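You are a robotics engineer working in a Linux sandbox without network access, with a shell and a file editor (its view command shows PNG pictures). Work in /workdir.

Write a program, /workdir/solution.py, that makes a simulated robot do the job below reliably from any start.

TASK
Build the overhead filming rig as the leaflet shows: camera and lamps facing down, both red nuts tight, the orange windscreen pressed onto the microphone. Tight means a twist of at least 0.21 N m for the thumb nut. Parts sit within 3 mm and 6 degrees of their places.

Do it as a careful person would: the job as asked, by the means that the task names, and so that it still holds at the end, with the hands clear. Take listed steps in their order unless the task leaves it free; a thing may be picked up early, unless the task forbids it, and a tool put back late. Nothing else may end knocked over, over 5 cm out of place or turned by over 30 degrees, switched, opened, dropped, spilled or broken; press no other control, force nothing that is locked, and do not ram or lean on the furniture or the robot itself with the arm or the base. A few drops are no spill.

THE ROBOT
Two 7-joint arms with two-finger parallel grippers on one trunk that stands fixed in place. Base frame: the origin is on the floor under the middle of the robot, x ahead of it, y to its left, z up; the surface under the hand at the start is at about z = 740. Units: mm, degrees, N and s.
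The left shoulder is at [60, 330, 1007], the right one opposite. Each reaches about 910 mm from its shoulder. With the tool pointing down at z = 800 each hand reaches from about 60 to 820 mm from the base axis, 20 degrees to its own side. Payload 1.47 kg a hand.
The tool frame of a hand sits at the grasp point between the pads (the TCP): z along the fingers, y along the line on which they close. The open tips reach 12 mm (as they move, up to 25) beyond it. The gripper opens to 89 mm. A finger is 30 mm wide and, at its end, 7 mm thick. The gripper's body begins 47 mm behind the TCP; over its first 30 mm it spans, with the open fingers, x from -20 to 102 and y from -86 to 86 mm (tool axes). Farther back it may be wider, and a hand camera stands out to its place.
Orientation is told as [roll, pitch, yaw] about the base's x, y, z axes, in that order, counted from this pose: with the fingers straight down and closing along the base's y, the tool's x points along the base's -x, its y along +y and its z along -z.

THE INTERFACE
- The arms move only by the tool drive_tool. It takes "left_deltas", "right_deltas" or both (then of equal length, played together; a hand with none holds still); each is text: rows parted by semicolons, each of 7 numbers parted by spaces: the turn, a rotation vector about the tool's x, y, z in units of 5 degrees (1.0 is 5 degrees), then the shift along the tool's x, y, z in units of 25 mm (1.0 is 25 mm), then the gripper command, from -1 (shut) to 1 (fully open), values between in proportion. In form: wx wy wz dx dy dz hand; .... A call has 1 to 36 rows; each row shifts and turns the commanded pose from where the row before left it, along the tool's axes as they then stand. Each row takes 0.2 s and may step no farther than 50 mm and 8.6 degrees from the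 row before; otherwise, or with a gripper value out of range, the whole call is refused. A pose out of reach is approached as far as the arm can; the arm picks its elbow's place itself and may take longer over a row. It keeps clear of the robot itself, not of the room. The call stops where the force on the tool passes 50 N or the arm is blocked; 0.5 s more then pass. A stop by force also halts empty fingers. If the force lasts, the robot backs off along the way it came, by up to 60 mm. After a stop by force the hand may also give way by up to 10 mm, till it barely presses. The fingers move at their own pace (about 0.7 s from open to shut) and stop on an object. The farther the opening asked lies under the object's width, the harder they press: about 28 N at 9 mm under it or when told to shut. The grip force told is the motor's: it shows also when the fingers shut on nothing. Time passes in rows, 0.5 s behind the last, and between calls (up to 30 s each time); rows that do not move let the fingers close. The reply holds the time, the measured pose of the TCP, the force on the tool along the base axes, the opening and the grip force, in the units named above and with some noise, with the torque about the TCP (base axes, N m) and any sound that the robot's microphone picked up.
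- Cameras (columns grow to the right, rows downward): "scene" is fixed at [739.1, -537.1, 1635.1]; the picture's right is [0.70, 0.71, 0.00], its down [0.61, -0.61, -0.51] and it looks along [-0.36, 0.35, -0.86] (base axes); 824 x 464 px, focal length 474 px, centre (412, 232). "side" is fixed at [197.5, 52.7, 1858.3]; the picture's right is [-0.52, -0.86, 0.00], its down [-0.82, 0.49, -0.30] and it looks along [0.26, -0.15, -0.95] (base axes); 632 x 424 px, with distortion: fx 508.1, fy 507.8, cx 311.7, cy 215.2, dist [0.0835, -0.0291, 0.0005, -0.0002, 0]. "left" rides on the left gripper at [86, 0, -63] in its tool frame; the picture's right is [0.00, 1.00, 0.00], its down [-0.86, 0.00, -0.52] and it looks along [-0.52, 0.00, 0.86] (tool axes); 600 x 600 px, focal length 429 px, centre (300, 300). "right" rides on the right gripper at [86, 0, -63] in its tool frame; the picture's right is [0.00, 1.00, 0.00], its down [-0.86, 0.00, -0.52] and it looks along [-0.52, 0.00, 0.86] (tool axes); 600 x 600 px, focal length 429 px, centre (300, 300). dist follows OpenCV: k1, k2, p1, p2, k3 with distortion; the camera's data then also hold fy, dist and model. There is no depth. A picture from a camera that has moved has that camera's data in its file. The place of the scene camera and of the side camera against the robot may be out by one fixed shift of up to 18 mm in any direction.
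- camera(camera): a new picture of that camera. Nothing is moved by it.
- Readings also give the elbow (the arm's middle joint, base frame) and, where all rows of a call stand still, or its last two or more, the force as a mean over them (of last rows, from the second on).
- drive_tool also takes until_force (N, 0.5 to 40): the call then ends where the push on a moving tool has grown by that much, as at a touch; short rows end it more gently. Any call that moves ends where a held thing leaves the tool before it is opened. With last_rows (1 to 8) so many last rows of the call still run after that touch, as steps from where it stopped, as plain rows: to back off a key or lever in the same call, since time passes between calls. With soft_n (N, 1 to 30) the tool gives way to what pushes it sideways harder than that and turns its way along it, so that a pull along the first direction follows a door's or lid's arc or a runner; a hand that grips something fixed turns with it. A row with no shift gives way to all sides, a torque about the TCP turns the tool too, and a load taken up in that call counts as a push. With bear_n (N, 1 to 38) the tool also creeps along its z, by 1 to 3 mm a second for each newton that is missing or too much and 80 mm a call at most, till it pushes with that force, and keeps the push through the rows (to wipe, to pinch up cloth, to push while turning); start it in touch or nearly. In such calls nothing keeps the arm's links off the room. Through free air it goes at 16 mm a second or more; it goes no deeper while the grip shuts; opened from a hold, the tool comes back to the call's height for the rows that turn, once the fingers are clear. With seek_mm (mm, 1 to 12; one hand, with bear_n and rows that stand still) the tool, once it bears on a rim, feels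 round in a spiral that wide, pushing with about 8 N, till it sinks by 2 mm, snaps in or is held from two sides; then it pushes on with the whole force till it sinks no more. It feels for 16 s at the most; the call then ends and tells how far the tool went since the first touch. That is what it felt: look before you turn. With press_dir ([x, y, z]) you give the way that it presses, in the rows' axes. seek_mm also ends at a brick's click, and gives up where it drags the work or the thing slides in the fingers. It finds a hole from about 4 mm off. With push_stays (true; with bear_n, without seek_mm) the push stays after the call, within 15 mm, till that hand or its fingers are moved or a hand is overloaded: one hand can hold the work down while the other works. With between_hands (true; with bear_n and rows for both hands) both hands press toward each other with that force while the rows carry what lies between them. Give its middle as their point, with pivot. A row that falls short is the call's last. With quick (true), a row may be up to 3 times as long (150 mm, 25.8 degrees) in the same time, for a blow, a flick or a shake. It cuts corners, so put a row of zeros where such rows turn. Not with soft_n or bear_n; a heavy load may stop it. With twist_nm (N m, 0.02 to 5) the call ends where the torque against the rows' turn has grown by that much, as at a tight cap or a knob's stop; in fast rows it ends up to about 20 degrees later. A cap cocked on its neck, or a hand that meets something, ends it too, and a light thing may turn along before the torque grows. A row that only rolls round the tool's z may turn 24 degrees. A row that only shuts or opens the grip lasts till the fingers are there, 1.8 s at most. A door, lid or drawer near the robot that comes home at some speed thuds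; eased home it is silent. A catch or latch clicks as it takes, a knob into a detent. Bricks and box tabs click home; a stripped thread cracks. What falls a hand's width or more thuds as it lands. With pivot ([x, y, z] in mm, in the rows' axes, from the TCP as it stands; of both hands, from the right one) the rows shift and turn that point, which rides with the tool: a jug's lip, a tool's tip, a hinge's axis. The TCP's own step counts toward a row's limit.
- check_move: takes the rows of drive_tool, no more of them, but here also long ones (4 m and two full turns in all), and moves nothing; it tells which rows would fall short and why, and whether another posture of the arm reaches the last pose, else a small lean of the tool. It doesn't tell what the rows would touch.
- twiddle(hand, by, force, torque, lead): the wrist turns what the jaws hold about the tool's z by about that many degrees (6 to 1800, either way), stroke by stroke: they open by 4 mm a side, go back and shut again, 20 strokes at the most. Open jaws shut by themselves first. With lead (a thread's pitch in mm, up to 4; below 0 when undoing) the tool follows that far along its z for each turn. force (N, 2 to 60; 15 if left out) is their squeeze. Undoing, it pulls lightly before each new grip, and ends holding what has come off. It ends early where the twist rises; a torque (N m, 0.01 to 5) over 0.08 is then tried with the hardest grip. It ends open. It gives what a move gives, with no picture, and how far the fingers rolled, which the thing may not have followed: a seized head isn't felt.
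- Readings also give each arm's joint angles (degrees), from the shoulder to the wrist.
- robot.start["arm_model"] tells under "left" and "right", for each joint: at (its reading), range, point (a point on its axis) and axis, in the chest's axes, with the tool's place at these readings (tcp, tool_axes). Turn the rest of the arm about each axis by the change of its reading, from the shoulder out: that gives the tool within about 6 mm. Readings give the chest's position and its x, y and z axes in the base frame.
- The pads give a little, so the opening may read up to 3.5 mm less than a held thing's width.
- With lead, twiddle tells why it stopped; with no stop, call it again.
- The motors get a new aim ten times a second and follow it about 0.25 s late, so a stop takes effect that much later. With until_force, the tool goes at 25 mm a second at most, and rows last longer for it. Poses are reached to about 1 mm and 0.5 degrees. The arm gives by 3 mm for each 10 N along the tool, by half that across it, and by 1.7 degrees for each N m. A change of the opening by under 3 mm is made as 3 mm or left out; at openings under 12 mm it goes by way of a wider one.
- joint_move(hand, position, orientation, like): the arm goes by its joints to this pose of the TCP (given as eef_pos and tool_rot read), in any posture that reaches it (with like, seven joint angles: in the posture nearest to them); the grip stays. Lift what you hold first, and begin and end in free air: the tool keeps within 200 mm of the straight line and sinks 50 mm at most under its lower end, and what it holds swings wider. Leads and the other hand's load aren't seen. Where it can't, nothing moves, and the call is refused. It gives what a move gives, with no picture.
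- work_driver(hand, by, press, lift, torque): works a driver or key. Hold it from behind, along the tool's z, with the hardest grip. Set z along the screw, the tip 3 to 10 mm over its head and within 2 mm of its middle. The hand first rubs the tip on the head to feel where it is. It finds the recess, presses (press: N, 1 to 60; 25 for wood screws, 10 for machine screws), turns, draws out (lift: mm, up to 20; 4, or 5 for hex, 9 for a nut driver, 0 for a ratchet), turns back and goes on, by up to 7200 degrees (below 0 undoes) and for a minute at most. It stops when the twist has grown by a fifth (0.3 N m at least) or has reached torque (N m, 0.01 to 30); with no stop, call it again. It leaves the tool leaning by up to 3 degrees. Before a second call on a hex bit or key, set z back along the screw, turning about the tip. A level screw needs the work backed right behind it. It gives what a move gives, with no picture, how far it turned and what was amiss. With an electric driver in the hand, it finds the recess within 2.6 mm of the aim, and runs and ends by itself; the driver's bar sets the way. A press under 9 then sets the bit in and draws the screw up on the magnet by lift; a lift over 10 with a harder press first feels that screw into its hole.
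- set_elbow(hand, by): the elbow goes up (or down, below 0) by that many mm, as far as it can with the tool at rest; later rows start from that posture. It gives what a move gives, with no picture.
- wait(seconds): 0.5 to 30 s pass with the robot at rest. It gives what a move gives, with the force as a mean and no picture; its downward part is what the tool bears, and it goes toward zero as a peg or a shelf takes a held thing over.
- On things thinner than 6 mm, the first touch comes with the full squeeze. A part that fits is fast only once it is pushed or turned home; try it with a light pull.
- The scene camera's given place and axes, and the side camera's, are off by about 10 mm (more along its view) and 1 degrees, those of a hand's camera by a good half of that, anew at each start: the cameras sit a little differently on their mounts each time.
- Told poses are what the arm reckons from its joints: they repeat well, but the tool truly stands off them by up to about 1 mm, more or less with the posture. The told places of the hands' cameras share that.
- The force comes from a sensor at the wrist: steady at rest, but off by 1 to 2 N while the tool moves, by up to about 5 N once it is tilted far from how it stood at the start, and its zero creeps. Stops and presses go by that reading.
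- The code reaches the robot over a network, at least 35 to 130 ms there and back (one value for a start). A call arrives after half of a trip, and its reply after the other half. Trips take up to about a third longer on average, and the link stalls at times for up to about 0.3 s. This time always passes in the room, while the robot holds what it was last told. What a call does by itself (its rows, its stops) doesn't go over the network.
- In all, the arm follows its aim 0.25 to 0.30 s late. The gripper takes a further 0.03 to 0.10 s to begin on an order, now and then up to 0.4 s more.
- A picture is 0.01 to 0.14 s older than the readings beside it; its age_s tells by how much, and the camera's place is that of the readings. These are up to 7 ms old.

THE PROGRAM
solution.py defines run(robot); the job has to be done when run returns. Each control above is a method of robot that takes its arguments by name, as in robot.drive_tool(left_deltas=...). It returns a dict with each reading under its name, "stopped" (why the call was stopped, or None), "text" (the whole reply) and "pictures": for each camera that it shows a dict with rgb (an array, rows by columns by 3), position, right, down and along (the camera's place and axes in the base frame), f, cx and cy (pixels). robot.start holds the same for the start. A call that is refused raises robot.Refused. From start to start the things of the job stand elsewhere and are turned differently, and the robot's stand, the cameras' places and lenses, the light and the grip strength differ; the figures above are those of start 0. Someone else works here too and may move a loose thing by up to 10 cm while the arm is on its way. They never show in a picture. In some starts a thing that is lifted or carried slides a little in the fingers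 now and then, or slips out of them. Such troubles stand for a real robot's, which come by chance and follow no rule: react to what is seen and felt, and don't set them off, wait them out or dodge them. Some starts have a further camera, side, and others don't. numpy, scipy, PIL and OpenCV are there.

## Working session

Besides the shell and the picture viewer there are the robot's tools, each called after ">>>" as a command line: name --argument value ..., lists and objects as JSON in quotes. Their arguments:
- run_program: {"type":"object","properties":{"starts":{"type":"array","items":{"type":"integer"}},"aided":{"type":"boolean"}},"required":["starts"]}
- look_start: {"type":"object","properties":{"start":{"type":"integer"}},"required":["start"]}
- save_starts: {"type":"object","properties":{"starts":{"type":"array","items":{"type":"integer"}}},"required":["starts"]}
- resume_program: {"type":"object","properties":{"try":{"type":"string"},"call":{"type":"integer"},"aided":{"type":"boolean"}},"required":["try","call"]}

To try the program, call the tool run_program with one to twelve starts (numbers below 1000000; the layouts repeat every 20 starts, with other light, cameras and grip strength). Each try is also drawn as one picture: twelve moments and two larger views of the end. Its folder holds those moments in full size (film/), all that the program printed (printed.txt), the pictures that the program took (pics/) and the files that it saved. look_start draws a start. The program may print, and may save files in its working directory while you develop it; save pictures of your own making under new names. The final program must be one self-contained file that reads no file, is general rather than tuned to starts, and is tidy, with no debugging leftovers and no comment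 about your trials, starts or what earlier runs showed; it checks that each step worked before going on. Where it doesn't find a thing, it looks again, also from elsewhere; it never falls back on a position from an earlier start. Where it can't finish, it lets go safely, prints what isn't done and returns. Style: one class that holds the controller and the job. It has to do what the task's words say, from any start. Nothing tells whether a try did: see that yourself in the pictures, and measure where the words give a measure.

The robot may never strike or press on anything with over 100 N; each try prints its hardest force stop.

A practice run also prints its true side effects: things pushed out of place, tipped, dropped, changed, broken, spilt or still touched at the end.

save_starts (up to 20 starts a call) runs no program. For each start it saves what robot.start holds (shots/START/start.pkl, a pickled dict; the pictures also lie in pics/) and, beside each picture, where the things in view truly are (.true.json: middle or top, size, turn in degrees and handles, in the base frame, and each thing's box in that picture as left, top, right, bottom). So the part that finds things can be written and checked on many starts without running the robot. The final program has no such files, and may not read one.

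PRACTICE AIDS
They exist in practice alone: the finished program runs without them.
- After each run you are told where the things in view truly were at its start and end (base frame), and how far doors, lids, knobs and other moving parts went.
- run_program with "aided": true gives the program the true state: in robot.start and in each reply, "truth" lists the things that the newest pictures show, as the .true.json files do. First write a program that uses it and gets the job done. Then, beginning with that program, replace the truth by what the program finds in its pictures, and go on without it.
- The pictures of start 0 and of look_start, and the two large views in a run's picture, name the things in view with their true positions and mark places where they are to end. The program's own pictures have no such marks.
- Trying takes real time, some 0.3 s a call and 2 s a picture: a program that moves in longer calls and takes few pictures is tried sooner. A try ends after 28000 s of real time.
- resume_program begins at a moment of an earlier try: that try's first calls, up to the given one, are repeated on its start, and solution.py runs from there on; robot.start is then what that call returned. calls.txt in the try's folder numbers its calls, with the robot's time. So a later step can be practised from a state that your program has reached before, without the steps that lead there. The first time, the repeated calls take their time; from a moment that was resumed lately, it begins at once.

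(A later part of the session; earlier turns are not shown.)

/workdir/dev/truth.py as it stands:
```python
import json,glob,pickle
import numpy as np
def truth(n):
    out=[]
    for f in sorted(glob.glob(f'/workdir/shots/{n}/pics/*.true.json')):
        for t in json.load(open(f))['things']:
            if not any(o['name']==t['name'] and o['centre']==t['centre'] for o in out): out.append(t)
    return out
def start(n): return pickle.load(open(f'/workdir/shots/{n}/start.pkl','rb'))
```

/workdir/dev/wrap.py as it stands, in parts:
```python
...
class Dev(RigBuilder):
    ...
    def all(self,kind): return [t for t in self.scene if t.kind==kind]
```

```bash
cd /workdir; cat src/a_geometry.py
```

```text
"""Builds the overhead filming rig of the leaflet with both arms.

Every thing is a small set of boxes and cylinders. The same models are fitted
to the edges in the hand cameras' pictures, and keep the hands off the scene.
Poses are 4 x 4 matrices; units are mm, degrees and N.
"""
import contextlib
import itertools
from types import SimpleNamespace as Record

import cv2
import numpy as np
from scipy.optimize import least_squares
from scipy.spatial import KDTree
from scipy.spatial.transform import Rotation

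HANDS = ("left", "right")
SIDE = {"left": 1, "right": -1}
TABLE = 740.0
OPEN = 89.0
CAMERA_TURN = (-31.13, 0, 90)
JOINTS_LOW = np.array([-100, -48, -1, 40, -110, 18, -155])
JOINTS_HIGH = np.array([100, 100, 1, 168, 110, 150, 155])
JOINTS_EASY = np.array([10, 15, 0.1, 25, 30, 15, 70])
SLABS = ("plate", "frame tray", "camera tray", "bridge")
UP = np.array([0.0, 0.0, 1.0])
STANDING = np.array([2.0, 2, 2, 0, 0, 3])


# ---------------------------------------------------------------- geometry

def pose(position=(0, 0, 0), rpy=(0, 0, 0)):
    matrix = np.eye(4)
    matrix[:3, :3] = Rotation.from_euler("xyz", rpy, degrees=True).as_matrix()
    matrix[:3, 3] = position
    return matrix


def spin(turn):
    return pose(rpy=(0, 0, turn))


FINGERS_DOWN = pose(rpy=(0, 180, 0))


def tool_pose(position, rpy):
    return pose(position, rpy) @ FINGERS_DOWN


def tool_angles(tool):
    return Rotation.from_matrix((tool @ FINGERS_DOWN)[:3, :3]).as_euler("xyz", degrees=True)


def inverse(matrix):
    return np.linalg.inv(matrix)


def apply(matrix, points):
    return np.asarray(points, float) @ matrix[:3, :3].T + matrix[:3, 3]


def shifted(matrix, by):
    return pose(by) @ matrix


def nudged(matrix, step, frame):
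    """The pose after a shift and a rotation vector along and about the axes of frame."""
    change = pose(step[:3])
    change[:3, :3] = Rotation.from_rotvec(step[3:], degrees=True).as_matrix()
    return frame @ change @ inverse(frame) @ matrix


def unit(vectors):
    return vectors / np.maximum(np.linalg.norm(vectors, axis=-1, keepdims=True), 1e-9)


def wrap(angle, period=360.0):
    return (angle + period / 2) % period - period / 2


def heading(matrix):
    return np.degrees(np.arctan2(matrix[1, 0], matrix[0, 0]))


def lean(matrix):
    return np.degrees(np.arccos(np.clip(matrix[2, 2], -1, 1)))


def box(a, b, low, high, x=0.0, y=0.0, hole=None, drawn=True):
    return Record(round=False, centre=np.array([x, y, (low + high) / 2]),
                  half=np.array([a, b, (high - low) / 2]), hole=hole, drawn=drawn)


def rod(r, low, high, x=0.0, y=0.0, hole=None, drawn=True):
    return Record(round=True, centre=np.array([x, y, (low + high) / 2]),
                  half=np.array([r, r, (high - low) / 2]), hole=hole and (hole, hole), drawn=drawn)


def line(start, end):
    """An edge as rows of a point and its tangent."""
    start, end = np.array(start, float), np.array(end, float)
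    length = np.linalg.norm(end - start)
    inset = min(1.5 / length, 0.3)
    along = np.linspace(inset, 1 - inset, int(np.clip(length / 2.5, 2, 28)))[:, None]
    return np.hstack([start + (end - start) * along, np.tile(unit(end - start), (len(along), 1))])


def rectangle(a, b, z, x=0.0, y=0.0):
    corners = [(x - a, y - b, z), (x + a, y - b, z), (x + a, y + b, z), (x - a, y + b, z)]
    return np.vstack([line(corners[i - 1], corners[i]) for i in range(4)])


def circle(r, z, x=0.0, y=0.0):
    t = np.linspace(0, 2 * np.pi, int(np.clip(r * 3, 16, 48)), endpoint=False)
    return np.c_[x + r * np.cos(t), y + r * np.sin(t), z + 0 * t, -np.sin(t), np.cos(t), 0 * t]


def turned(edges, rpy):
    return apply(pose(rpy=rpy), edges.reshape(-1, 3)).reshape(-1, 6)


def sharp_edges(solid):
    (x, y, z), (a, b, h) = solid.centre, solid.half
    if solid.round:
        edges = [circle(a, z + h, x, y), circle(a, z - h, x, y)]
        return edges + ([circle(solid.hole[0], z + h, x, y)] if solid.hole else [])
    edges = [rectangle(a, b, z + h, x, y), rectangle(a, b, z - h, x, y)]
    edges += [line((x + i, y + j, z - h), (x + i, y + j, z + h)) for i in (-a, a) for j in (-b, b)]
    return edges + ([rectangle(*solid.hole, z + h, x, y)] if solid.hole else [])


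def outline(shape, eye):
    """All edges of a shape, with its cylinders' flanks as they show from eye."""
    edges = [shape.edges]
    for solid in shape.solids:
        offset = eye[:2] - solid.centre[:2]
        r, _, h = solid.half
        if solid.round and solid.drawn and h > 2 and np.hypot(*offset) > 1.5 * r:
            towards, aside = np.arctan2(offset[1], offset[0]), np.arccos(r / np.hypot(*offset))
            for t in (towards - aside, towards + aside):
                middle = solid.centre + [r * np.cos(t), r * np.sin(t), 0]
                edges.append(line(middle - h * UP, middle + h * UP))
    return np.vstack(edges)


def crossing(origin, rays, half, is_round):
    """Where rays enter and leave an endless upright prism."""
    if is_round:
        a = (rays[:, :2] ** 2).sum(1) + 1e-9
        b = rays[:, :2] @ origin[:2]
        root = np.sqrt(np.maximum(b * b - a * (origin[:2] @ origin[:2] - half[0] ** 2), 0))
        return (-b - root) / a, (-b + root) / a
    first, second = (-half[:2] - origin[:2]) / rays[:, :2], (half[:2] - origin[:2]) / rays[:, :2]
    return np.minimum(first, second).max(1), np.maximum(first, second).min(1)


def hidden(solids, eye, points, swell):
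    """Which points lie behind the solids, each grown by swell."""
    rays = points - eye + 1e-7
    behind = np.zeros(len(points), bool)
    for solid in solids:
        origin, half = eye - solid.centre, solid.half + swell
        enter, leave = crossing(origin, rays, half, solid.round)
        low, high = (-half[2] - origin[2]) / rays[:, 2], (half[2] - origin[2]) / rays[:, 2]
        enter = np.maximum(np.maximum(enter, np.minimum(low, high)), 0)
        leave = np.minimum(np.minimum(leave, np.maximum(low, high)), 1)
        hit = enter < leave
        if solid.hole:
            hole_in, hole_out = crossing(origin, rays, np.array(solid.hole) - swell, solid.round)
            hit &= (hole_in > enter) | (hole_out < leave)
        behind |= hit
    return behind


def distance(solids, points):
    """Signed distance from points to the nearest solid."""
    nearest = np.full(len(points), np.inf)
    for solid in solids:
        local = np.abs(points - solid.centre)
        across = np.hypot(local[:, :1], local[:, 1:2]) if solid.round else local[:, :2]
        out = np.c_[across - solid.half[:across.shape[1]], local[:, 2] - solid.half[2]]
        gap = np.linalg.norm(np.maximum(out, 0), axis=1) + np.minimum(out.max(1), 0)
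        if solid.hole:
            gap = np.maximum(gap, (np.array(solid.hole)[:across.shape[1]] - across).min(1))
        nearest = np.minimum(nearest, gap)
    return nearest


def skin(solids, spacing):
    """Points all over the solids' surfaces."""
    clouds = []
    for solid in solids:
        ticks = [np.linspace(-1, 1, int(np.ceil(2 * h / spacing)) + 1) for h in solid.half]
        grid = np.stack(np.meshgrid(*ticks), -1).reshape(-1, 3)
        grid = grid[np.abs(grid).max(1) > 0.999]
        if solid.round:
            grid[:, :2] = unit(grid[:, :2]) * np.abs(grid[:, :2]).max(1, keepdims=True)
        clouds.append(solid.centre + grid * solid.half)
    return np.vstack(clouds)


def details(solid):
    """Points close together all over a solid, but for the bare top of a broad one."""
    points = skin([solid], 2.5)
    return points[(np.abs(points - solid.centre) > solid.half - 5)[:, :2].any(1) | (solid.half[0] < 100)]


def shape(solids, period, level, edges=(), stripes=(), tint=(0.02, -0.05), light=(-9, 9), proof=0.48):
    """A model of a thing.

    period: the turn about z that leaves it as it was, 0 if any does. level: the height of the
    edges by which it is searched for. tint and light: its colour, as tints() gives it.
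    proof: the share of its edges that a picture must confirm.
    """
    edges = np.vstack([edge for solid in solids if solid.drawn for edge in sharp_edges(solid)] + list(edges))
    stripes = np.vstack([np.empty((0, 6)), *stripes])
    lines, surface = np.vstack([edges, stripes]), skin(solids, 6.0)
    low, high = surface.min(0), surface.max(0)
    return Record(solids=solids, period=period, edges=edges, stripes=stripes, tint=tint, light=light, proof=proof,
                  plan=lines[np.abs(lines[:, 2] - level) < 0.01], surface=surface, fine=skin(solids, 2.5),
                  details=np.vstack([lines[:, :3], *map(details, solids)]),
                  middle=(low + high) / 2, half=(high - low) / 2)


def tray(fittings):
    walls = [box(120, 165, 0, 4, drawn=False), box(120, 165, 0, 16, hole=(116, 161), drawn=False)]
    return shape(walls + fittings, 360, 16, [rectangle(119, 164, 16)], proof=0.33)


SHAPES = {
    "plate": shape(
        [box(150, 100, -16, 0, drawn=False),
         box(16.4, 16.4, 0, 32, 125, 25, (10.3, 10.3), False),
         box(16.4, 16.4, 0, 32, -125, 25, (10.3, 10.3), False),
         rod(12.9, 0, 24, 100, -70, 7.4, False), box(34.6, 14.6, 0, 16, -95, -70, (30.4, 10.4), False)],
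        360, 0.3,
        [rectangle(16.4, 16.4, 32, 125, 25), rectangle(16.4, 16.4, 32, -125, 25),
         circle(12.9, 24, 100, -70), rectangle(34.6, 14.6, 16, -95, -70)],
        [rectangle(93.76, 52.25, 0.3, 0, 25), line((-7, 25, 0.3), (7, 25, 0.3)), line((0, 18, 0.3), (0, 32, 0.3))]),
    "frame tray": tray([box(15, 15, 4, 29, 85, 110, (11, 11)), box(15, 15, 4, 29, 20, 110, (11, 11)),
                        rod(12, 4, 24, 85, 20, 8), box(30, 4, 4, 14, -65, 100), box(30, 4, 4, 14, -65, -100)]),
    "camera tray": tray([box(22, 11, 4, 12, 60, -105, (19, 8)), rod(18, 4, 16, -55, -105, 14, False)]),
    "microphone": shape([rod(7, 1.5, 60.3), rod(9, 60.3, 63.1), rod(6, 63.1, 77.8), rod(4.5, 0, 80)], 0, 63.1,
                        proof=0.33),
    "recorder": shape([box(29.5, 9.85, 1.5, 50.7), box(28.6, 8.9, 0, 52)], 180, 50.7,
                      [turned(mark, (90, 0, turn)) for turn in (0, 180)
                       for mark in (rectangle(15, 12, 9.85, -9, 32), circle(5.7, 9.85, 16, 32))], tint=(-0.47, -0.36)),
    "windscreen": shape([rod(13.6, 0, 25.4), rod(10, 20, 31.4), rod(5, 20, 34.4)], 0, 25.4, tint=(0.63, -0.82)),
    "post": shape([box(9.9, 9.9, 1.2, 160), rod(3.8, 160, 176.8), rod(3, 0, 178)], 90, 160),
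    "bridge": shape([box(142.9, 26.8, 0, 8), box(34.5, 24.5, 8, 17.2, hole=(32.4, 22.4))], 180, 8,
                    [circle(r, 8, x) for x, r in ((-125, 4.6), (-70, 17.5), (0, 13.5), (70, 17.5), (125, 4.6))],
                    tint=(-0.55, 0.44)),
    "nut": shape([rod(14.6, 0.4, 15.1), rod(13.3, 0, 17)], 0, 17, [circle(5, 0), circle(3.6, 0)], tint=(0.95, -0.14)),
    "diffuser": shape([rod(16.9, 2, 16.2), rod(15.4, 0, 9), rod(21, 16.2, 25.2, hole=15.4)], 0, 25.2,
                      [circle(14, 23.7)], light=(0.45, 9)),
    "lamp": shape([rod(12.9, 1.5, 16.3), rod(11.4, 0, 20), rod(20, 16.3, 38.6), rod(18.9, 20, 40)], 0, 40,
                  stripes=[circle(20, z) for z in (22.4, 27.4, 32.4)], light=(-9, 0.45)),
    "camera": shape([rod(12.5, 0, 12), box(29.8, 19.9, 12, 29.8), box(21.4, 10.4, 29.8, 42, hole=(18.7, 7.8))], 180, 42),
    "battery": shape([box(16.5, 6, 0, 30)], 180, 30, tint=(0.25, -1.0)),
}


def finger_reach(width):
    """How far the fingertips stand beyond the TCP at this opening."""
    return np.sqrt(55.0 ** 2 - (width / 2 - 9) ** 2) - 30.0


def finger_solids(width):
    tip, y = finger_reach(width), width / 2
    return [solid for s in (-1, 1) for solid in (
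        box(15, 3.3, tip - 40, tip, y=s * (y + 3.3)),
        box(9, 3.5, tip - 40, tip - 9, y=s * (y + 10)),
        box(13, 10, tip - 56, tip - 38, y=s * (y + 10)))]


def body_solids(width):
    knuckle = 52 + 0.39 * width
    return [box(8, knuckle, -85, finger_reach(width) - 58), box(22, 50, -90, -46), box(36, 50, -150, -90),
            rod(50, -290, -150), box(18, 14, -97, -60, x=93), box(25, 6, -128, -85, x=58),
            box(14, 17, -118, -79, x=-43)]


def finger_edges(width):
    """The edges of the fingers that stand out against the background in the hand's camera."""
    tip, y = finger_reach(width) - 1.5, width / 2
    return np.vstack([edge for s in (-1, 1) for edge in (
        line((-12, s * y, tip), (12, s * y, tip)),
        line((-14.5, s * y, tip - 3), (-14.5, s * y, tip - 28)),
        line((15, s * (y + 7.7), tip - 2), (15, s * (y + 7.7), tip - 12)),
        line((15, s * (y + 3), tip), (15, s * (y + 6), tip)))])


def make(kind, place):
    return Record(kind=kind, shape=SHAPES[kind], pose=place, base=None)


def middle_of(thing):
    return apply(thing.pose, thing.shape.middle)


def upper_side(thing):
    """Points on the faces of a thing that look up."""
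    solids, points, up = thing.shape.solids, thing.shape.fine, thing.pose[2, :3]
    points = points[(distance(solids, points - 2 * up) < -1.1) & (distance(solids, points + 2 * up) > 1.1)]
    return apply(thing.pose, points[::len(points) // 200 + 1])


def room(points, scene, limit=40.0):
    """Distance from points to the nearest thing, up to limit."""
    nearest = np.full(len(points), limit)
    for thing in scene:
        local = apply(inverse(thing.pose), points)
        near = (np.abs(local - thing.shape.middle) < thing.shape.half + limit).all(1)
        nearest[near] = np.minimum(nearest[near], distance(thing.shape.solids, local[near]))
    return nearest


def ground(points, scene):
    """The points, each let down onto the table, a tray's floor, the plate or the bridge."""
    landed = points * [1, 1, 0] + TABLE * UP
    for thing in scene:
        if thing.kind in SLABS:
            slab = thing.shape.solids[0]
            local = apply(inverse(thing.pose), points)
            over = (np.abs(local[..., :2]) < slab.half[:2]).all(-1) & (local[..., 2] > 0)
            landed[over, 2] = np.maximum(landed[over, 2], thing.pose[2, 3] + slab.centre[2] + slab.half[2])
    return landed


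def resting(model, turn, spot):
    """The pose of a shape, turned like turn, with its middle over spot and its lowest point at spot's height."""
    offset = apply(turn, model.middle)
    offset[2] = apply(turn, model.surface)[:, 2].min()
    return shifted(turn, spot - offset)


def alike(model, place):
    """The poses that leave a shape just as it is at place."""
    return [place @ spin(turn) for turn in np.arange(0, 360, model.period or 15)]


def spun_towards(model, place, turn):
    """Of those poses, the one nearest to a spin by turn."""
    return place @ spin(turn - wrap(turn, model.period or 0.1))


def straight(start, goal, stride, swing=6.0):
    """Poses from start to goal, at most stride mm and swing degrees apart."""
    change = inverse(start) @ goal
    step = np.r_[change[:3, 3], Rotation.from_matrix(change[:3, :3]).as_rotvec(degrees=True)]
    count = int(max(np.linalg.norm(step[:3]) / stride, np.linalg.norm(step[3:]) / swing)) + 1
    return [nudged(start, step * (k + 1) / count, start) for k in range(count)]


# ---------------------------------------------------------------- arms

def linkage(arm, joints):
    """For rows of joint angles: a point on each joint's axis, the axes and the tool's pose."""
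    frames, points, axes = np.tile(arm.chest, (len(joints), 1, 1)), [], []
    for point, axis, turns in zip(arm.points, arm.axes, (joints - arm.at).T):
        points.append(frames[:, :3, :3] @ point + frames[:, :3, 3])
        axes.append(frames[:, :3, :3] @ axis)
        steps = np.tile(np.eye(4), (len(joints), 1, 1))
        steps[:, :3, :3] = Rotation.from_rotvec(np.outer(turns, axis), degrees=True).as_matrix()
        steps[:, :3, 3] = point - steps[:, :3, :3] @ point
        frames = frames @ steps
    return np.stack(points, 1), np.stack(axes, 1), frames @ arm.tool


def postures(arm, tools):
    """Joint angles with the elbow on top for tool poses, and their strain: infinite out of reach."""
    tools = np.array(tools)
    wrist = tools[:, :3, 3] - 200 * tools[:, :3, 2] - arm.shoulder
    bearing = np.degrees(np.arctan2(wrist[:, 1], wrist[:, 0]))
    twist = wrap(np.degrees(np.arctan2(-tools[:, 0, 1], tools[:, 1, 1])) - 180 - bearing)
    joints = np.tile([0.0, 10, 0, 100, 0, 70, 0], (len(tools), 1))
    joints[:, 0], joints[:, 6] = -arm.side * bearing, arm.side * twist
    free = [0, 1, 3, 4, 5, 6]
    for _ in range(25):
        points, axes, reached = linkage(arm, joints)
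        turn = Rotation.from_matrix(tools[:, :3, :3] @ reached[:, :3, :3].transpose(0, 2, 1)).as_rotvec()
        error = np.c_[tools[:, :3, 3] - reached[:, :3, 3], 200 * turn]
        if np.abs(error).max() < 0.02:
            break
        rates = np.dstack([np.cross(axes, reached[:, None, :3, 3] - points), 200 * axes])[:, free]
        step = np.linalg.solve(rates @ rates.transpose(0, 2, 1) + 20 * np.eye(6), rates @ error[..., None])[..., 0]
        joints[:, free] += np.degrees(step) / np.maximum(np.abs(step).max(1, keepdims=True) / 0.4, 1)
    slack = np.minimum(joints - JOINTS_LOW, JOINTS_HIGH - joints)
    strain = (np.maximum(1 - slack / JOINTS_EASY, 0) ** 2).sum(1)
    return joints, np.where((slack.min(1) > 0) & (np.abs(error).max(1) < 0.5), strain, np.inf)


def sweep(arm, waypoints):
    """Tool poses close together along straight lines in joint space."""
    legs = [np.linspace(start, end, int(np.abs((end - start) * [1, 1, 1, 1, 0.6, 0.6, 0.4]).max() / 2.5) + 2)
            for start, end in zip(waypoints, waypoints[1:])]
    return linkage(arm, np.vstack(legs))[2]


def stages(arm, start, end):
    """Joint waypoints up to end, so close that the tool keeps near the straight line from each to the next."""
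    middle = (start + end) / 2
    first, between, last = linkage(arm, np.array([start, middle, end]))[2][:, :3, 3]
    if np.linalg.norm(between - (first + last) / 2) < 45:
        return [end]
    return stages(arm, start, middle) + stages(arm, middle, end)
```

```bash
cd /workdir; cat dev/wrap.py; cat dev/mk.py; cat dev/lg dev/ls; ls; ls runs 2>/dev/null | tail -30; cat /tmp/p1.py
```

```text
# ================================================================ development wrapper
import pickle, time, base64, zlib, traceback
np.set_printoptions(precision=1, suppress=True, linewidth=200)
def log(*a):
    with open('log.txt', 'a') as f: print(*a, file=f)
def brief(P): return f"{P[:3,3]} {Rotation.from_matrix(P[:3,:3]).as_euler('xyz',degrees=True)}"
def delta(A,B):
    D=inverse(A)@B; return f"d{D[:3,3]} r{Rotation.from_matrix(D[:3,:3]).as_rotvec(degrees=True)}"
_support = support
SCORES=[]
def support(thing, views, scene):
    s=_support(thing, views, scene); SCORES.append(round(float(s),2)); return s
def slim(things): return [(t.kind,t.pose.copy()) for t in things if t.kind in SHAPES]
class Dev(RigBuilder):
    import random; rng=random.Random(0); n=0; pics=0; t_pick=0; last_short=None
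    def call(self, control, **a):
        try: r=super().call(control, **a)
        except self.robot.Refused as e: log('REFUSED',control,e); raise
        except Setback as e: self.n+=1; self.note(control,a); log('DROP',e,'held for',round(self.reading['time']-self.t_pick,1),'s'); raise
        self.n+=1
        if not(control=='camera' or a=={'seconds':.5}): self.note(control,a)
        return r
    def pick(self,part,grasp):
        self.t_pick=self.reading['time']
        if not self.tossed and self.rng.random()<self.lift_chance:
            self.tossed=True; self.grip(part,grasp); h=self.rng.uniform(15,45); self.rise(h); self.held=None
            self.set_fingers(min(grasp.width+8,89)); self.rise(45-h+1); self.set_fingers(0); self.held=part
            log('TOSS',part.kind,'at lift',round(h)); self.save('toss'); self.call('wait',seconds=.5)
            self.rise(10); return self.check_hold(self.look())
        return super().pick(part,grasp)
    def set_fingers(self,w):
        super().set_fingers(w)
        if w==0: self.t_pick=self.reading['time']
    def release(self,*a):
        log('held',round(self.reading['time']-self.t_pick,1),'s'); return super().release(*a)
    def note(self,control,a):
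        l=self.reading; h=self.arm.hand
        o={k:v for k,v in a.items() if not k.endswith('deltas') and k not in('hand','like','position','orientation')}
        rows=sum(v.count(';')+1 for k,v in a.items() if k.endswith('deltas'))
        extra=''
        known=('left_','right_','chest','time:','left joints allow','right joints allow'); text=[t for t in l['text'].split('\n') if t and not t.startswith(known)]
        log(f"  #{self.n} t{l['time']} {h[0]} {control[:5]}{rows or ''} {o or ''} p{l[h+'_eef_pos']} {l[h+'_tool_rot']} e{self.tool()[:3,3]-(a.get('position') or self.arm.aim[:3,3])} F{l[h+'_contact_force']} T{l[h+'_ft_torque']} w{l[h+'_gripper_width']} J{[int(j) for j in l[h+'_joint angles']]}", *text)
    def look(self):
        v=super().look(); v.n=self.n
        ok,jpg=cv2.imencode('.png',self.reading['pictures'][self.arm.hand]['rgb'])
        pickle.dump(dict(png=jpg,view={k:x for k,x in vars(v).items() if k not in('image','field')},scene=slim(self.scene),held=self.held and (self.held.kind,self.held.in_hand),truth=self.reading.get('truth')),open(f'view_{self.n:04d}.pkl','wb'))
        log(f'  #{self.n} picture'); return v
    def track(self, thing, views, *a, **k):
        b=thing.pose; SCORES.clear(); r=super().track(thing, views, *a, **k); log('track',thing.kind,r,SCORES,brief(thing.pose),'moved',thing.pose[:3,3]-b[:3,3],delta(b,thing.pose).split(' r')[1],self.err(thing)); return r
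    def err(self,thing):
        T=[t for t in self.reading.get('truth') or [] if thing.kind.split()[-1] in t['name'].split()[-1]]
        if not T: return ''
        c=apply(thing.pose,thing.shape.middle); t=min(T,key=lambda t:np.linalg.norm(c-t['centre'])); return f"vs truth {c-t['centre']} tilt {lean(thing.pose):.0f}/{t['tilt']}"
    def check_hold(self, view):
        b=self.held.in_hand; SCORES.clear(); r=super().check_hold(view); log('hold',self.held.kind,SCORES[0],max(SCORES),delta(b,self.held.in_hand),self.err(self.held)); return r
    def upright(self,kind,views,centre):
        SCORES.clear()
        for th in super().upright(kind,views,centre):
            log('spot',kind,SCORES,brief(th.pose),self.err(th)); yield th
    def calibrate(self,h):
        b=self.arm.mount; super().calibrate(h); log('mount',delta(b,self.arm.mount),'plate',brief(self.plate.pose))
    def plan(self,part,seat):
        t=time.process_time(); r=super().plan(part,seat); log('PLAN',part.kind,r and (r.hand,'w',r.grasp.width,'tilt',r.grasp.tilt),f'{time.process_time()-t:.1f}s'); return r
    def plan_righting(self,part):
        t=time.process_time(); m=super().plan_righting(part); sg=lambda T: np.sign(T[2,0])*(180-lean(T))
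        log(f"RIGHT {part.kind} {m.hand[0]} w{m.grasp.width:.0f}/{m.grasp.opening:.0f} g{m.grasp.cost:.1f} {sg(part.pose@m.grasp.pose):.0f}>{sg(m.place@m.grasp.pose):.0f} lean {lean(part.pose):.0f}>{lean(m.place):.0f} at {m.place[:3,3]} {time.process_time()-t:.0f}s"); return m
    def examine(self,kind,spot,guesses=()):
        t=time.process_time(); n=self.n; SCORES.clear(); r=super().examine(kind,spot,guesses)
        pickle.dump(dict(kind=kind,spot=spot,guesses=list(guesses),first=n,last=self.n,found=r and self.scene[-1].pose,truth=self.reading.get('truth')),open(f'exam_{self.n:04d}.pkl','wb'))
        log('EXAM',self.n,kind,spot,r,SCORES[-2:],self.err(self.scene[-1]) if r else '',f'{time.process_time()-t:.0f}s'); return r
    def wring(self,*a):
        n=self.n; r=super().wring(*a); log(f'WRING {r:.2f} in {self.n-n-7}'); return r
    def route(self,goal):
        t=time.process_time(); r=super().route(goal); t=time.process_time()-t
        if t>1.5: log(f'route {len(r)} rows {t:.1f}s')
        return r
    def shortfall(self,*a):
        r=super().shortfall(*a)
        if r!=self.last_short: log('SHORT',self.held.kind,round(r,1))
        self.last_short=r; return r
    def height_in_seat(self,part,seat):
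        SCORES.clear(); r=super().height_in_seat(part,seat); log('SEAT',part.kind,r and round(r,1),SCORES,self.err(part)); return r
    def search(self,kind,home):
        self.call('camera',camera='scene'); log('LIES',kind,'last seen',self.last_seen,[(t['centre'],t['tilt']) for t in self.reading.get('truth') or [] if t['name'].endswith(kind)])
        return super().search(kind,home)
    def advance(self,*a):
        try: return super().advance(*a)
        except Setback as e: log('SETBACK',e); raise
    chance=0; lift_chance=0; tossed=False
    def bring(self,seat):
        if not self.tossed and self.rng.random()<self.chance*(.5 if self.held.kind=='bridge' else 1): self.tossed=True; self.toss(seat)
        return super().bring(seat)
    def toss(self,seat):
        part,arm=self.held,self.arm; lift=FITS[part.kind][0]+28
        way=[arm.aim]+self.route(shifted(self.handiest(part,seat_pose(seat),part.grasp,lift)@part.grasp.pose,lift*UP)); path=sweep(arm,postures(arm,way)[0])
        dist=np.r_[0,np.cumsum(np.linalg.norm(np.diff(path[:,:3,3],axis=0),axis=1))]
        k=int(np.clip(np.searchsorted(dist,self.rng.uniform(-.2,1)*dist[-1]),2,len(path)-3))
        self.drive(path[:k-2]); self.held=None; rows=[]
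        for i,g in enumerate(path[k-2:k+3]):
            st=inverse(arm.aim)@g; arm.aim=g
            if i==1: arm.opening=min(part.grasp.width+14,89)
            rows.append(" ".join(f"{x:.5f}" for x in (*Rotation.from_matrix(st[:3,:3]).as_rotvec(degrees=True)/5,*st[:3,3]/25,2*arm.opening/OPEN-1)))
        self.call('drive_tool',**{f'{arm.hand}_deltas':'; '.join(rows)}); arm.aim=self.tool(); self.call('wait',seconds=1); self.set_fingers(0)
        self.held=part; log('TOSS',part.kind,path[k][:3,3]); self.save('toss'); self.call('wait',seconds=.5)
    def fit(self,kind,*a):
        self.tossed=False; r=super().fit(kind,*a); self.save(kind); return r
    def save(self,name=None):
        state={k:v for k,v in vars(self).items() if k not in('robot','reading')}
        state['reading']={k:v for k,v in self.reading.items() if k not in('pictures','arm_model')}
        pickle.dump(state,open(f'state_{self.n:04d}.pkl','wb')); log('== checkpoint',self.n,name or '')
    def restore(self,blob):
        vars(self).update(pickle.loads(zlib.decompress(base64.b64decode(blob))))
        for t in self.scene:
            if t.kind in SHAPES: t.shape=SHAPES[t.kind]
        if 'left_eef_pos' not in self.reading: self.call('wait',seconds=0.5)
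    def all(self,kind): return [t for t in self.scene if t.kind==kind]
#!/usr/bin/env python3
"""mk.py EXPERIMENT [run call] -> solution.py ;  mk.py final"""
import sys,glob,pickle,zlib,base64
src='\n\n'.join(open(f).read() for f in sorted(glob.glob('/workdir/src/*.py')))
if sys.argv[1]!='final':
    blob=None
    if len(sys.argv)>2:
        st=pickle.load(open(glob.glob(f'/workdir/runs/{sys.argv[2]}*/state_{int(sys.argv[3]):04d}.pkl')[0],'rb'))
        for t in st['scene']:
            if t.kind!='leaflet': t.shape=None
        blob=base64.b64encode(zlib.compress(pickle.dumps(st))).decode()
    src+=open('/workdir/dev/wrap.py').read()+f'\nSTATE={blob!r}\n'+open(f'/workdir/dev/{sys.argv[1]}.py').read()
    src+='''
def run(robot):
    if STATE:
        d=Dev.__new__(Dev); d.robot=robot; d.reading=robot.start; d.restore(STATE)
    else: d=Dev(robot)
    try: experiment(d)
    except Exception: log(traceback.format_exc()); print('EXC',traceback.format_exc().splitlines()[-1])
'''
open('/workdir/solution.py','w').write(src); compile(src,'s','exec')
#!/bin/bash
# lg [run-prefix] : log of the newest (or given) run
d=$(ls -d /workdir/runs/${1}* | tail -1); cat $d/log.txt
#!/bin/bash
# ls [run-prefix] : log without the plain call lines
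/workdir/dev/lg $1 | grep -vE '^  #' | cut -c1-${2:-200}
bak
dev
pics
runs
shots
solution.py
src
start0
v
028_start31
028_start32
028_start33
029_start100
029_start101
029_start102
029_start103
029_start104
029_start105
029_start107
029_start108
029_start109
029_start110
029_start111
029_start26
030_start103
031_start104
032_start103
033_start112
033_start113
033_start114
033_start115
033_start116
033_start117
033_start118
033_start119
033_start120
033_start121
033_start122
033_start126
import re
def sub(f,a,b,n=1):
    s=open(f).read(); assert s.count(a)>=1,(f,a); assert n!=1 or s.count(a)==1,(f,a,s.count(a)); open(f,'w').write(s.replace(a,b))
```

```bash
cd /workdir; cat dev/vis.py dev/off.py dev/e1.py dev/e8.py; cat dev/t26.py
```

```text
import sys,pickle,glob,time
sys.path.insert(0,'/workdir/dev')
from view import crop,gam,grid
from truth import truth
for _f in ('a_geometry','b_vision'): exec(open(f'/workdir/src/{_f}.py').read())
np.set_printoptions(precision=2,suppress=True,linewidth=170)
NAMES={'plate':'filming plate','frame tray':'frame tray','camera tray':'camera tray','microphone':'microphone','recorder':'sound recorder','windscreen':'microphone windscreen','post':'square post','bridge':'camera bridge','nut':'thumb nut','diffuser':'lamp diffuser','lamp':'puck lamp','camera':'video camera','battery':'camera battery'}
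NOM=pose((86,0,-63),(-31.13,0,90))
def mkview(p,l,hand,mount=np.eye(4)):
    told=np.eye(4); told[:3,:3]=Rotation.from_matrix(np.array([p['right'],p['down'],p['along']]).T).as_matrix(); told[:3,3]=p['position']
    tool=told@inverse(NOM); tool[:3,3]=l[hand+'_eef_pos']; raw=told; told=tool@NOM
    img=cv2.GaussianBlur(p['rgb'].astype(np.float32),(0,0),0.7)
    return Record(rgb=p['rgb'],image=img,field=edge_field(img),told=told,camera=told@mount,focal=p['f'],centre=np.array([p['cx'],p['cy']])-.5,tool=tool,raw=raw,width=l[hand+'_gripper_width'],hand=hand)
def ld(s,n,mount=np.eye(4)):
    p,l,t=pickle.load(open(f'/workdir/runs/010_start{s}/pic_{n}.pkl','rb')); return mkview(p,l,'left' if n[0]=='l' else 'right',mount)
def mkthing(kind,P): return Record(kind=kind,shape=SHAPES[kind],pose=P)
def overlay(v,things,scene=None,c=None,r=300,s=600):
    pts=np.vstack([project(v,apply(t.pose,seen_edges(v,t,scene or [])[:,:3])) for t in things])
    if c is None: c=np.round((pts.min(0)+pts.max(0))/2) if not r else (300,300)
    c=np.array(c); r=r or int(min(300,max(25,(pts.max(0)-pts.min(0)).max()*.65)))
    im=crop(gam(v.rgb),c,r,s).copy()
    for u in (pts-c+r+.5)*s/(2*r)-.5: cv2.circle(im,(int(u[0]*16),int(u[1]*16)),12,(255,0,255),-1,cv2.LINE_AA,4)
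    return im
import functools
@functools.lru_cache(None)
def truth(s):
    out=[]
    for f in glob.glob(f'/workdir/runs/010_start{s}/pic_*.pkl'):
        for t in pickle.load(open(f,'rb'))[2]:
            if not any(o['name']==t['name'] and np.linalg.norm(np.subtract(o['centre'],t['centre']))<5 for o in out): out.append(t)
    return out
def dump(run,n):
    d=pickle.load(open(sorted(glob.glob(f'/workdir/runs/{run}*/view_{n:04d}.pkl'),key=len)[0],'rb')); v=Record(**d['view']); v.rgb=cv2.imdecode(d['png'],1)
    v.image=cv2.GaussianBlur(v.rgb.astype(np.float32),(0,0),0.7); v.field=edge_field(v.image); v.scene=[make(*x) for x in d['scene']]; v.held=d['held']; v.truth=d['truth']; return v
def views(run): return sorted(int(f[-8:-4]) for f in glob.glob(f'/workdir/runs/{run}*/view_*.pkl'))
# offline harness: loads all of src and gives a builder without a robot
import sys,pickle,glob,time,json
sys.path.insert(0,'/workdir/dev')
exec(open('/workdir/dev/vis.py').read()); exec(open('/workdir/src/c_job.py').read())
from truth import truth as shot_truth
def builder(s=0):
    return RigBuilder(Record(start=pickle.load(open(f'/workdir/shots/{s}/start.pkl','rb')),Refused=RuntimeError))
def experiment(d):
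    d.work(); log('END')
def experiment(d):
    d.rng=d.random.Random(int(d.reading['left_eef_pos'][0]*10)+SEED); d.chance=0.2; d.lift_chance=0.45
    d.work(); log('END')
SEED=1
# held pose against truth for every picture with a part in hand
exec(open('/workdir/dev/vis.py').read())
from multiprocessing import Pool
cv2.setNumThreads(1)
def one(a):
    run,n=a; d=pickle.load(open(f'/workdir/runs/{run}/view_{n:04d}.pkl','rb'))
    if not d['held']: return
    v=dump(run,n); kind,ih=v.held; P=v.tool@ih; th=make(kind,P)
    scene=sorted(v.scene,key=lambda t:t.kind==kind and 1/(1+np.linalg.norm(t.pose[:3,3]-P[:3,3])))[:-1]
    gap=room(apply(v.tool, skin(finger_solids(v.width)[::3], 3.0)),[th]).min()
    if len(sys.argv)<3: return kind,gap
    th.pose=held_pose(kind,P,P,v,scene); c=middle_of(th); T=min((t for t in v.truth if t['name'].endswith(kind)),key=lambda t:np.linalg.norm(c-t['centre']))
    print(run,n,kind,round(gap,1),c-T['centre']); return kind,gap
jobs=[(f.split('/')[-2],int(f[-8:-4])) for f in sorted(glob.glob(f'/workdir/runs/{sys.argv[1]}*/view_*.pkl'))]
if len(sys.argv)>2: jobs=[j for j in jobs if f'{j[0][9:]}:{j[1]}' in sys.argv[2:]]
with Pool(2) as p: R=[x for x in p.map(one,jobs,4) if x]
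for k in SHAPES:
    g=[x[1] for x in R if x[0]==k]
    if g: print(k,len(g),np.quantile(g,(0,.05,.5,.95,1)))
```

```bash
cd /workdir; for r in runs/029* runs/033*; do grep -hE '^SEAT|^SHORT|^PLAN bridge' $r/log.txt | awk -v r=$r '{print}' ; done > /tmp/all.txt; grep '^SEAT bridge' /tmp/all.txt | cut -c1-150; grep '^PLAN bridge' /tmp/all.txt | sort | cut -d' ' -f3-7 | uniq -c; 
python3 - <<'E'
import re,collections
L=open('/tmp/all.txt').read().split('\n'); last={}; D=collections.defaultdict(list); S=collections.defaultdict(list)
for l in L:
    p=l.split()
    if not p: continue
    if p[0]=='SHORT': last[p[1]]=float(p[2])
    if p[0]=='SEAT':
        if p[1] in last: D[p[1]].append(last.pop(p[1]))
        S[p[1]].append(float(p[2]))
for k in D: print(k,len(D[k]),'short',sorted(D[k])[:3],sorted(D[k])[-4:],'seat',sorted(S[k])[:3],sorted(S[k])[-4:])
E
```

```text
SEAT bridge -0.8 [0.81, 0.81, 0.81, 0.43] vs truth [-0.1  0.4  0.8] tilt 0/0
SEAT bridge -0.5 [0.85, 0.85, 0.85, 0.85] vs truth [0.7 1.4 0.4] tilt 0/0
SEAT bridge -0.3 [0.9, 0.91, 0.91, 0.91] vs truth [ 0.3 -0.9  0.7] tilt 0/0
SEAT bridge -1.0 [0.74, 0.74, 0.74, 0.7] vs truth [ 0.4 -0.3  0.5] tilt 0/0
SEAT bridge -0.6 [0.76, 0.76, 0.76, 0.67] vs truth [-0.   0.3  0.3] tilt 0/0
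SEAT bridge 0.1 [0.85, 0.85, 0.86, 0.85] vs truth [ 0.3 -0.6  0.8] tilt 0/0
SEAT bridge 0.2 [0.82, 0.82, 0.82, 0.82] vs truth [-0.7  0.5  0.5] tilt 0/0
SEAT bridge 0.5 [0.87, 0.88, 0.87, 0.87] vs truth [0.1 0.2 1. ] tilt 0/0
SEAT bridge -0.2 [0.77, 0.77, 0.78, 0.45] vs truth [0.6 0.5 0.5] tilt 0/0
SEAT bridge 0.7 [0.74, 0.74, 0.74, 0.73] vs truth [-0.1 -0.2  0.5] tilt 0/0
SEAT bridge -0.3 [0.88, 0.88, 0.88, 0.88] vs truth [ 0.  -0.3  0.3] tilt 0/0
SEAT bridge -0.0 [0.86, 0.86, 0.86, 0.87] vs truth [0.4 0.2 0.6] tilt 0/0
SEAT bridge -0.4 [0.83, 0.82, 0.82, 0.5] vs truth [ 0.6 -0.2  0.9] tilt 0/0
SEAT bridge -1.5 [0.78, 0.78, 0.78, 0.46] vs truth [ 0.3 -0.4  1.4] tilt 0/0
SEAT bridge 3.6 [0.39, 0.43, 0.44, 0.38] vs truth [-1.9  0.8 -6. ] tilt 0/4
SEAT bridge 3.3 [0.48, 0.5, 0.52, 0.49] vs truth [-3.4  0.  -6.3] tilt 1/4
SEAT bridge 4.2 [0.51, 0.51, 0.55, 0.51] vs truth [-3.   0.3 -5.4] tilt 1/4
SEAT bridge 3.7 [0.49, 0.5, 0.51, 0.5] vs truth [-3.2 -0.6 -5.9] tilt 1/4
SEAT bridge -0.3 [0.83, 0.83, 0.83, 0.81] vs truth [ 0.3 -0.3  0.6] tilt 0/0
SEAT bridge -0.1 [0.79, 0.79, 0.79, 0.81] vs truth [0.2 0.4 0.8] tilt 0/0
SEAT bridge -0.9 [0.76, 0.76, 0.76, 0.69] vs truth [-0.4  0.1 -0.2] tilt 0/0
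SEAT bridge -0.9 [0.82, 0.82, 0.82, 0.46] vs truth [ 0.7 -0.6  0.6] tilt 0/0
SEAT bridge 0.0 [0.85, 0.85, 0.85, 0.85] vs truth [-0.4 -0.3  0.4] tilt 0/0
SEAT bridge -0.6 [0.81, 0.82, 0.82, 0.48] vs truth [ 0.1 -0.5  1. ] tilt 0/0
SEAT bridge 0.5 [0.86, 0.86, 0.86, 0.86] vs truth [0.1 1.  0.4] tilt 0/0
SEAT bridge 0.3 [0.9, 0.9, 0.9, 0.9] vs truth [-0.   0.7  0.6] tilt 0/0
SEAT bridge 0.3 [0.86, 0.86, 0.86, 0.86] vs truth [0.7 0.5 0.8] tilt 0/0
      2 ('left', 'w', 49, 'tilt', 0)
     27 ('left', 'w', 69, 'tilt', 0)
      3 ('left', 'w', 69, 'tilt', 16)
      3 ('left', 'w', 69, 'tilt', 8)
microphone 24 short [-3.8, -2.5, -1.7] [0.1, 0.1, 0.3, 0.5] seat [-0.8, -0.7, -0.7] [0.4, 0.4, 0.5, 0.8]
recorder 24 short [-1.5, -1.3, -1.1] [0.1, 0.3, 0.3, 0.4] seat [-0.8, -0.6, -0.6] [0.3, 0.3, 0.4, 2.7]
windscreen 24 short [-2.2, -1.4, -1.0] [0.3, 0.5, 0.6, 1.0] seat [-0.6, -0.4, -0.4] [1.3, 1.5, 1.5, 1.6]
post 48 short [-1.5, -1.4, -1.0] [1.0, 1.2, 1.6, 1.6] seat [-0.9, -0.9, -0.8] [0.9, 1.0, 1.3, 1.4]
bridge 24 short [-1.4, -1.1, -1.0] [0.5, 0.6, 1.0, 9.4] seat [-1.5, -1.0, -0.9] [3.3, 3.6, 3.7, 4.2]
nut 46 short [-2.0, -1.5, -1.2] [0.9, 1.4, 1.7, 1.9] seat [-0.9, -0.6, -0.6] [1.4, 1.4, 2.4, 2.6]
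diffuser 46 short [-1.1, -1.0, -0.9] [0.3, 0.5, 2.0, 5.6] seat [-1.4, -1.1, -0.9] [-0.1, 0.0, 0.1, 1.7]
lamp 46 short [0.0, 0.1, 0.1] [1.1, 1.1, 1.1, 1.2] seat [0.1, 0.2, 0.3] [2.2, 2.3, 2.5, 2.7]
camera 23 short [-1.7, -1.6, -1.3] [-0.2, -0.0, 0.9, 3.5] seat [-1.1, -0.5, -0.3] [0.7, 0.9, 1.2, 1.3]
battery 23 short [-4.0, -2.4, -2.3] [0.3, 0.4, 1.0, 3.0] seat [-2.4, -2.4, -2.1] [-0.1, -0.1, -0.1, 0.5]
```

```bash
cd /workdir; dev/lg 033_start114 | awk '/checkpoint 368/{f=1} f' | grep -nE 'picture|^[A-Za-z=]' | cut -c1-190 | head -70
```

```text
1:== checkpoint 368 post
2:PLAN bridge ('left', 'w', 49, 'tilt', 0) 0.1s
6:  #373 picture
7:track bridge True [0.86, 0.86] [548.8 416.9 754.5] [  0.6   4.3 178.6] moved [-0.3  0.4  0.5] [-0.4 -0.   0.1] vs truth [0.2 0.  0. ] tilt 4/4
18:TOSS bridge at lift 36
19:== checkpoint 383 toss
21:DROP the bridge slipped in the fingers held for 1.2 s
22:SETBACK the bridge slipped in the fingers
26:LIES bridge last seen [548.8 417.1 809.3] [([548.0, 418.0, 763.0], 4)]
29:  #392 picture
31:  #395 picture
33:  #398 picture
34:track frame tray True [0.73, 0.74] [457.9 348.5 740.2] [ -0.    0.4 -98.6] moved [0.1 0.1 0.2] [-0. -0. -0.] vs truth [-0.1 -0.6  0.7] tilt 0/0
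35:track camera tray False [0.0, 0.0] [ 450.4 -299.1  740. ] [  0.   -0.  -86.5] moved [0. 0. 0.] [ 0. -0. -0.] vs truth [  -7.6 -648.1   -6. ] tilt 0/0
36:spot bridge [0.81, 0.81, 0.82] [548.7 416.6 754.2] [  4.6   4.2 179.7] vs truth [ 0.1 -0.7 -0.3] tilt 6/4
37:spot bridge [0.81, 0.81, 0.82] [548.7 417.2 754.2] [ -0.9   4.2 179.7] vs truth [ 0.1 -0.9 -0.2] tilt 4/4
38:spot bridge [0.81, 0.81, 0.82] [548.7 416.9 754.3] [  2.    4.2 179.7] vs truth [ 0.1 -0.8 -0.1] tilt 5/4
41:  #402 picture
43:  #405 picture
45:  #408 picture
47:  #411 picture
48:EXAM 411 bridge [548.7 416.6 754.2] True [0.85, 0.7] vs truth [-0.1 -0.7 -0.6] tilt 4/4 4s
49:PLAN bridge ('left', 'w', 49, 'tilt', 0) 0.1s
52:  #415 picture
53:track bridge True [0.89, 0.89] [548.4 417.6 754.6] [  0.8   4.2 179.7] moved [-0.2  0.4  0.7] [ 0.1 -0.   0. ] vs truth [-0.2 -0.3  0.1] tilt 4/4
61:  #424 picture
62:hold bridge 0.83 0.84 d[-0.1 -0.   0.1] r[-0.1  0.2  0.1] vs truth [-0.1  0.1  0.1] tilt 4/4
65:  #428 picture
66:hold bridge 0.81 0.83 d[-0.3  0.1  0.3] r[ 0.3 -0.   0.1] vs truth [ 0.1 -1.  -0. ] tilt 0/0
67:track plate True [0.49, 0.61] [442.   31.2 755.7] [ -0.    0.  -81.9] moved [-1.   1.8 -0.4] [ 0.  -0.   1.6] vs truth [-1.   1.2 -0.3] tilt 0/0
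68:track post False [0.0, 0.0] [484.2 -88.7 755.9] [   0.1   -0.2 -172. ] moved [0. 0. 0.] [0. 0. 0.] vs truth [ 2.5  2.4 -0.1] tilt 0/0
69:track post False [0.0, 0.0] [448.7 158.3 755.7] [   0.1   -0.  -171.9] moved [0. 0. 0.] [ 0. -0. -0.] vs truth [-4.3  1.4 -0.3] tilt 0/0
74:SHORT bridge 18.2
75:  #434 picture
76:hold bridge 0.83 0.84 d[ 0.2 -0.  -0.1] r[-0.1 -0.2 -0.1] vs truth [-0.3  0.2 -0.4] tilt 1/1
77:SHORT bridge 18.2
79:SHORT bridge 9.4
80:held 26.1 s
83:  #439 picture
84:SEAT bridge 3.6 [0.39, 0.43, 0.44, 0.38] vs truth [-1.9  0.8 -6. ] tilt 0/4
85:PLAN bridge ('left', 'w', 69, 'tilt', 0) 0.0s
88:  #443 picture
89:track bridge True [0.32, 0.59] [468.4  34.9 922. ] [ 2.   3.5 97.4] moved [-0.7 -0.9  2.6] [2.  3.2 0.2] vs truth [-2.3  0.4 -3.4] tilt 4/4
97:held 1.8 s
100:  #454 picture
101:SEAT bridge 3.3 [0.48, 0.5, 0.52, 0.49] vs truth [-3.4  0.  -6.3] tilt 1/4
102:PLAN bridge ('left', 'w', 69, 'tilt', 0) 0.0s
105:  #458 picture
106:track bridge True [0.49, 0.56] [467.9  34.8 920.6] [ 0.7  1.9 96.6] moved [ 0.4 -0.1  1.5] [0.6 1.2 0.6] vs truth [-3.   0.1 -4.8] tilt 2/4
114:held 1.8 s
117:  #469 picture
118:SEAT bridge 4.2 [0.51, 0.51, 0.55, 0.51] vs truth [-3.   0.3 -5.4] tilt 1/4
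119:PLAN bridge ('left', 'w', 69, 'tilt', 0) 0.0s
122:  #473 picture
123:track bridge True [0.58, 0.87] [470.8  34.1 924.8] [ 0.5  4.  97.6] moved [ 2.8 -1.   4.8] [0.  2.8 1.3] vs truth [-0.2 -0.3 -0.6] tilt 4/4
131:held 1.8 s
134:  #484 picture
135:SEAT bridge 3.7 [0.49, 0.5, 0.51, 0.5] vs truth [-3.2 -0.6 -5.9] tilt 1/4
136:== checkpoint 484 bridge
137:PLAN nut ('right', 'w', 28, 'tilt', 0) 1.1s
142:  #490 picture
143:track nut True [0.66, 0.63] [331.4 284.2 744. ] [  -0.     0.1 -107.3] moved [-0.2  0.1 -0.4] [-0.   0.1  0. ] vs truth [-0.6 -0.8  0.5] tilt 0/0
154:TOSS nut at lift 27
155:== checkpoint 500 toss
157:DROP the nut slipped in the fingers held for 1.1 s
158:SETBACK the nut slipped in the fingers
162:LIES nut last seen [331.9 284.1 798.5] [([342.0, 352.0, 752.0], 0), ([332.0, 283.0, 752.0], 0)]
167:  #511 picture
169:  #514 picture
171:  #517 picture
```

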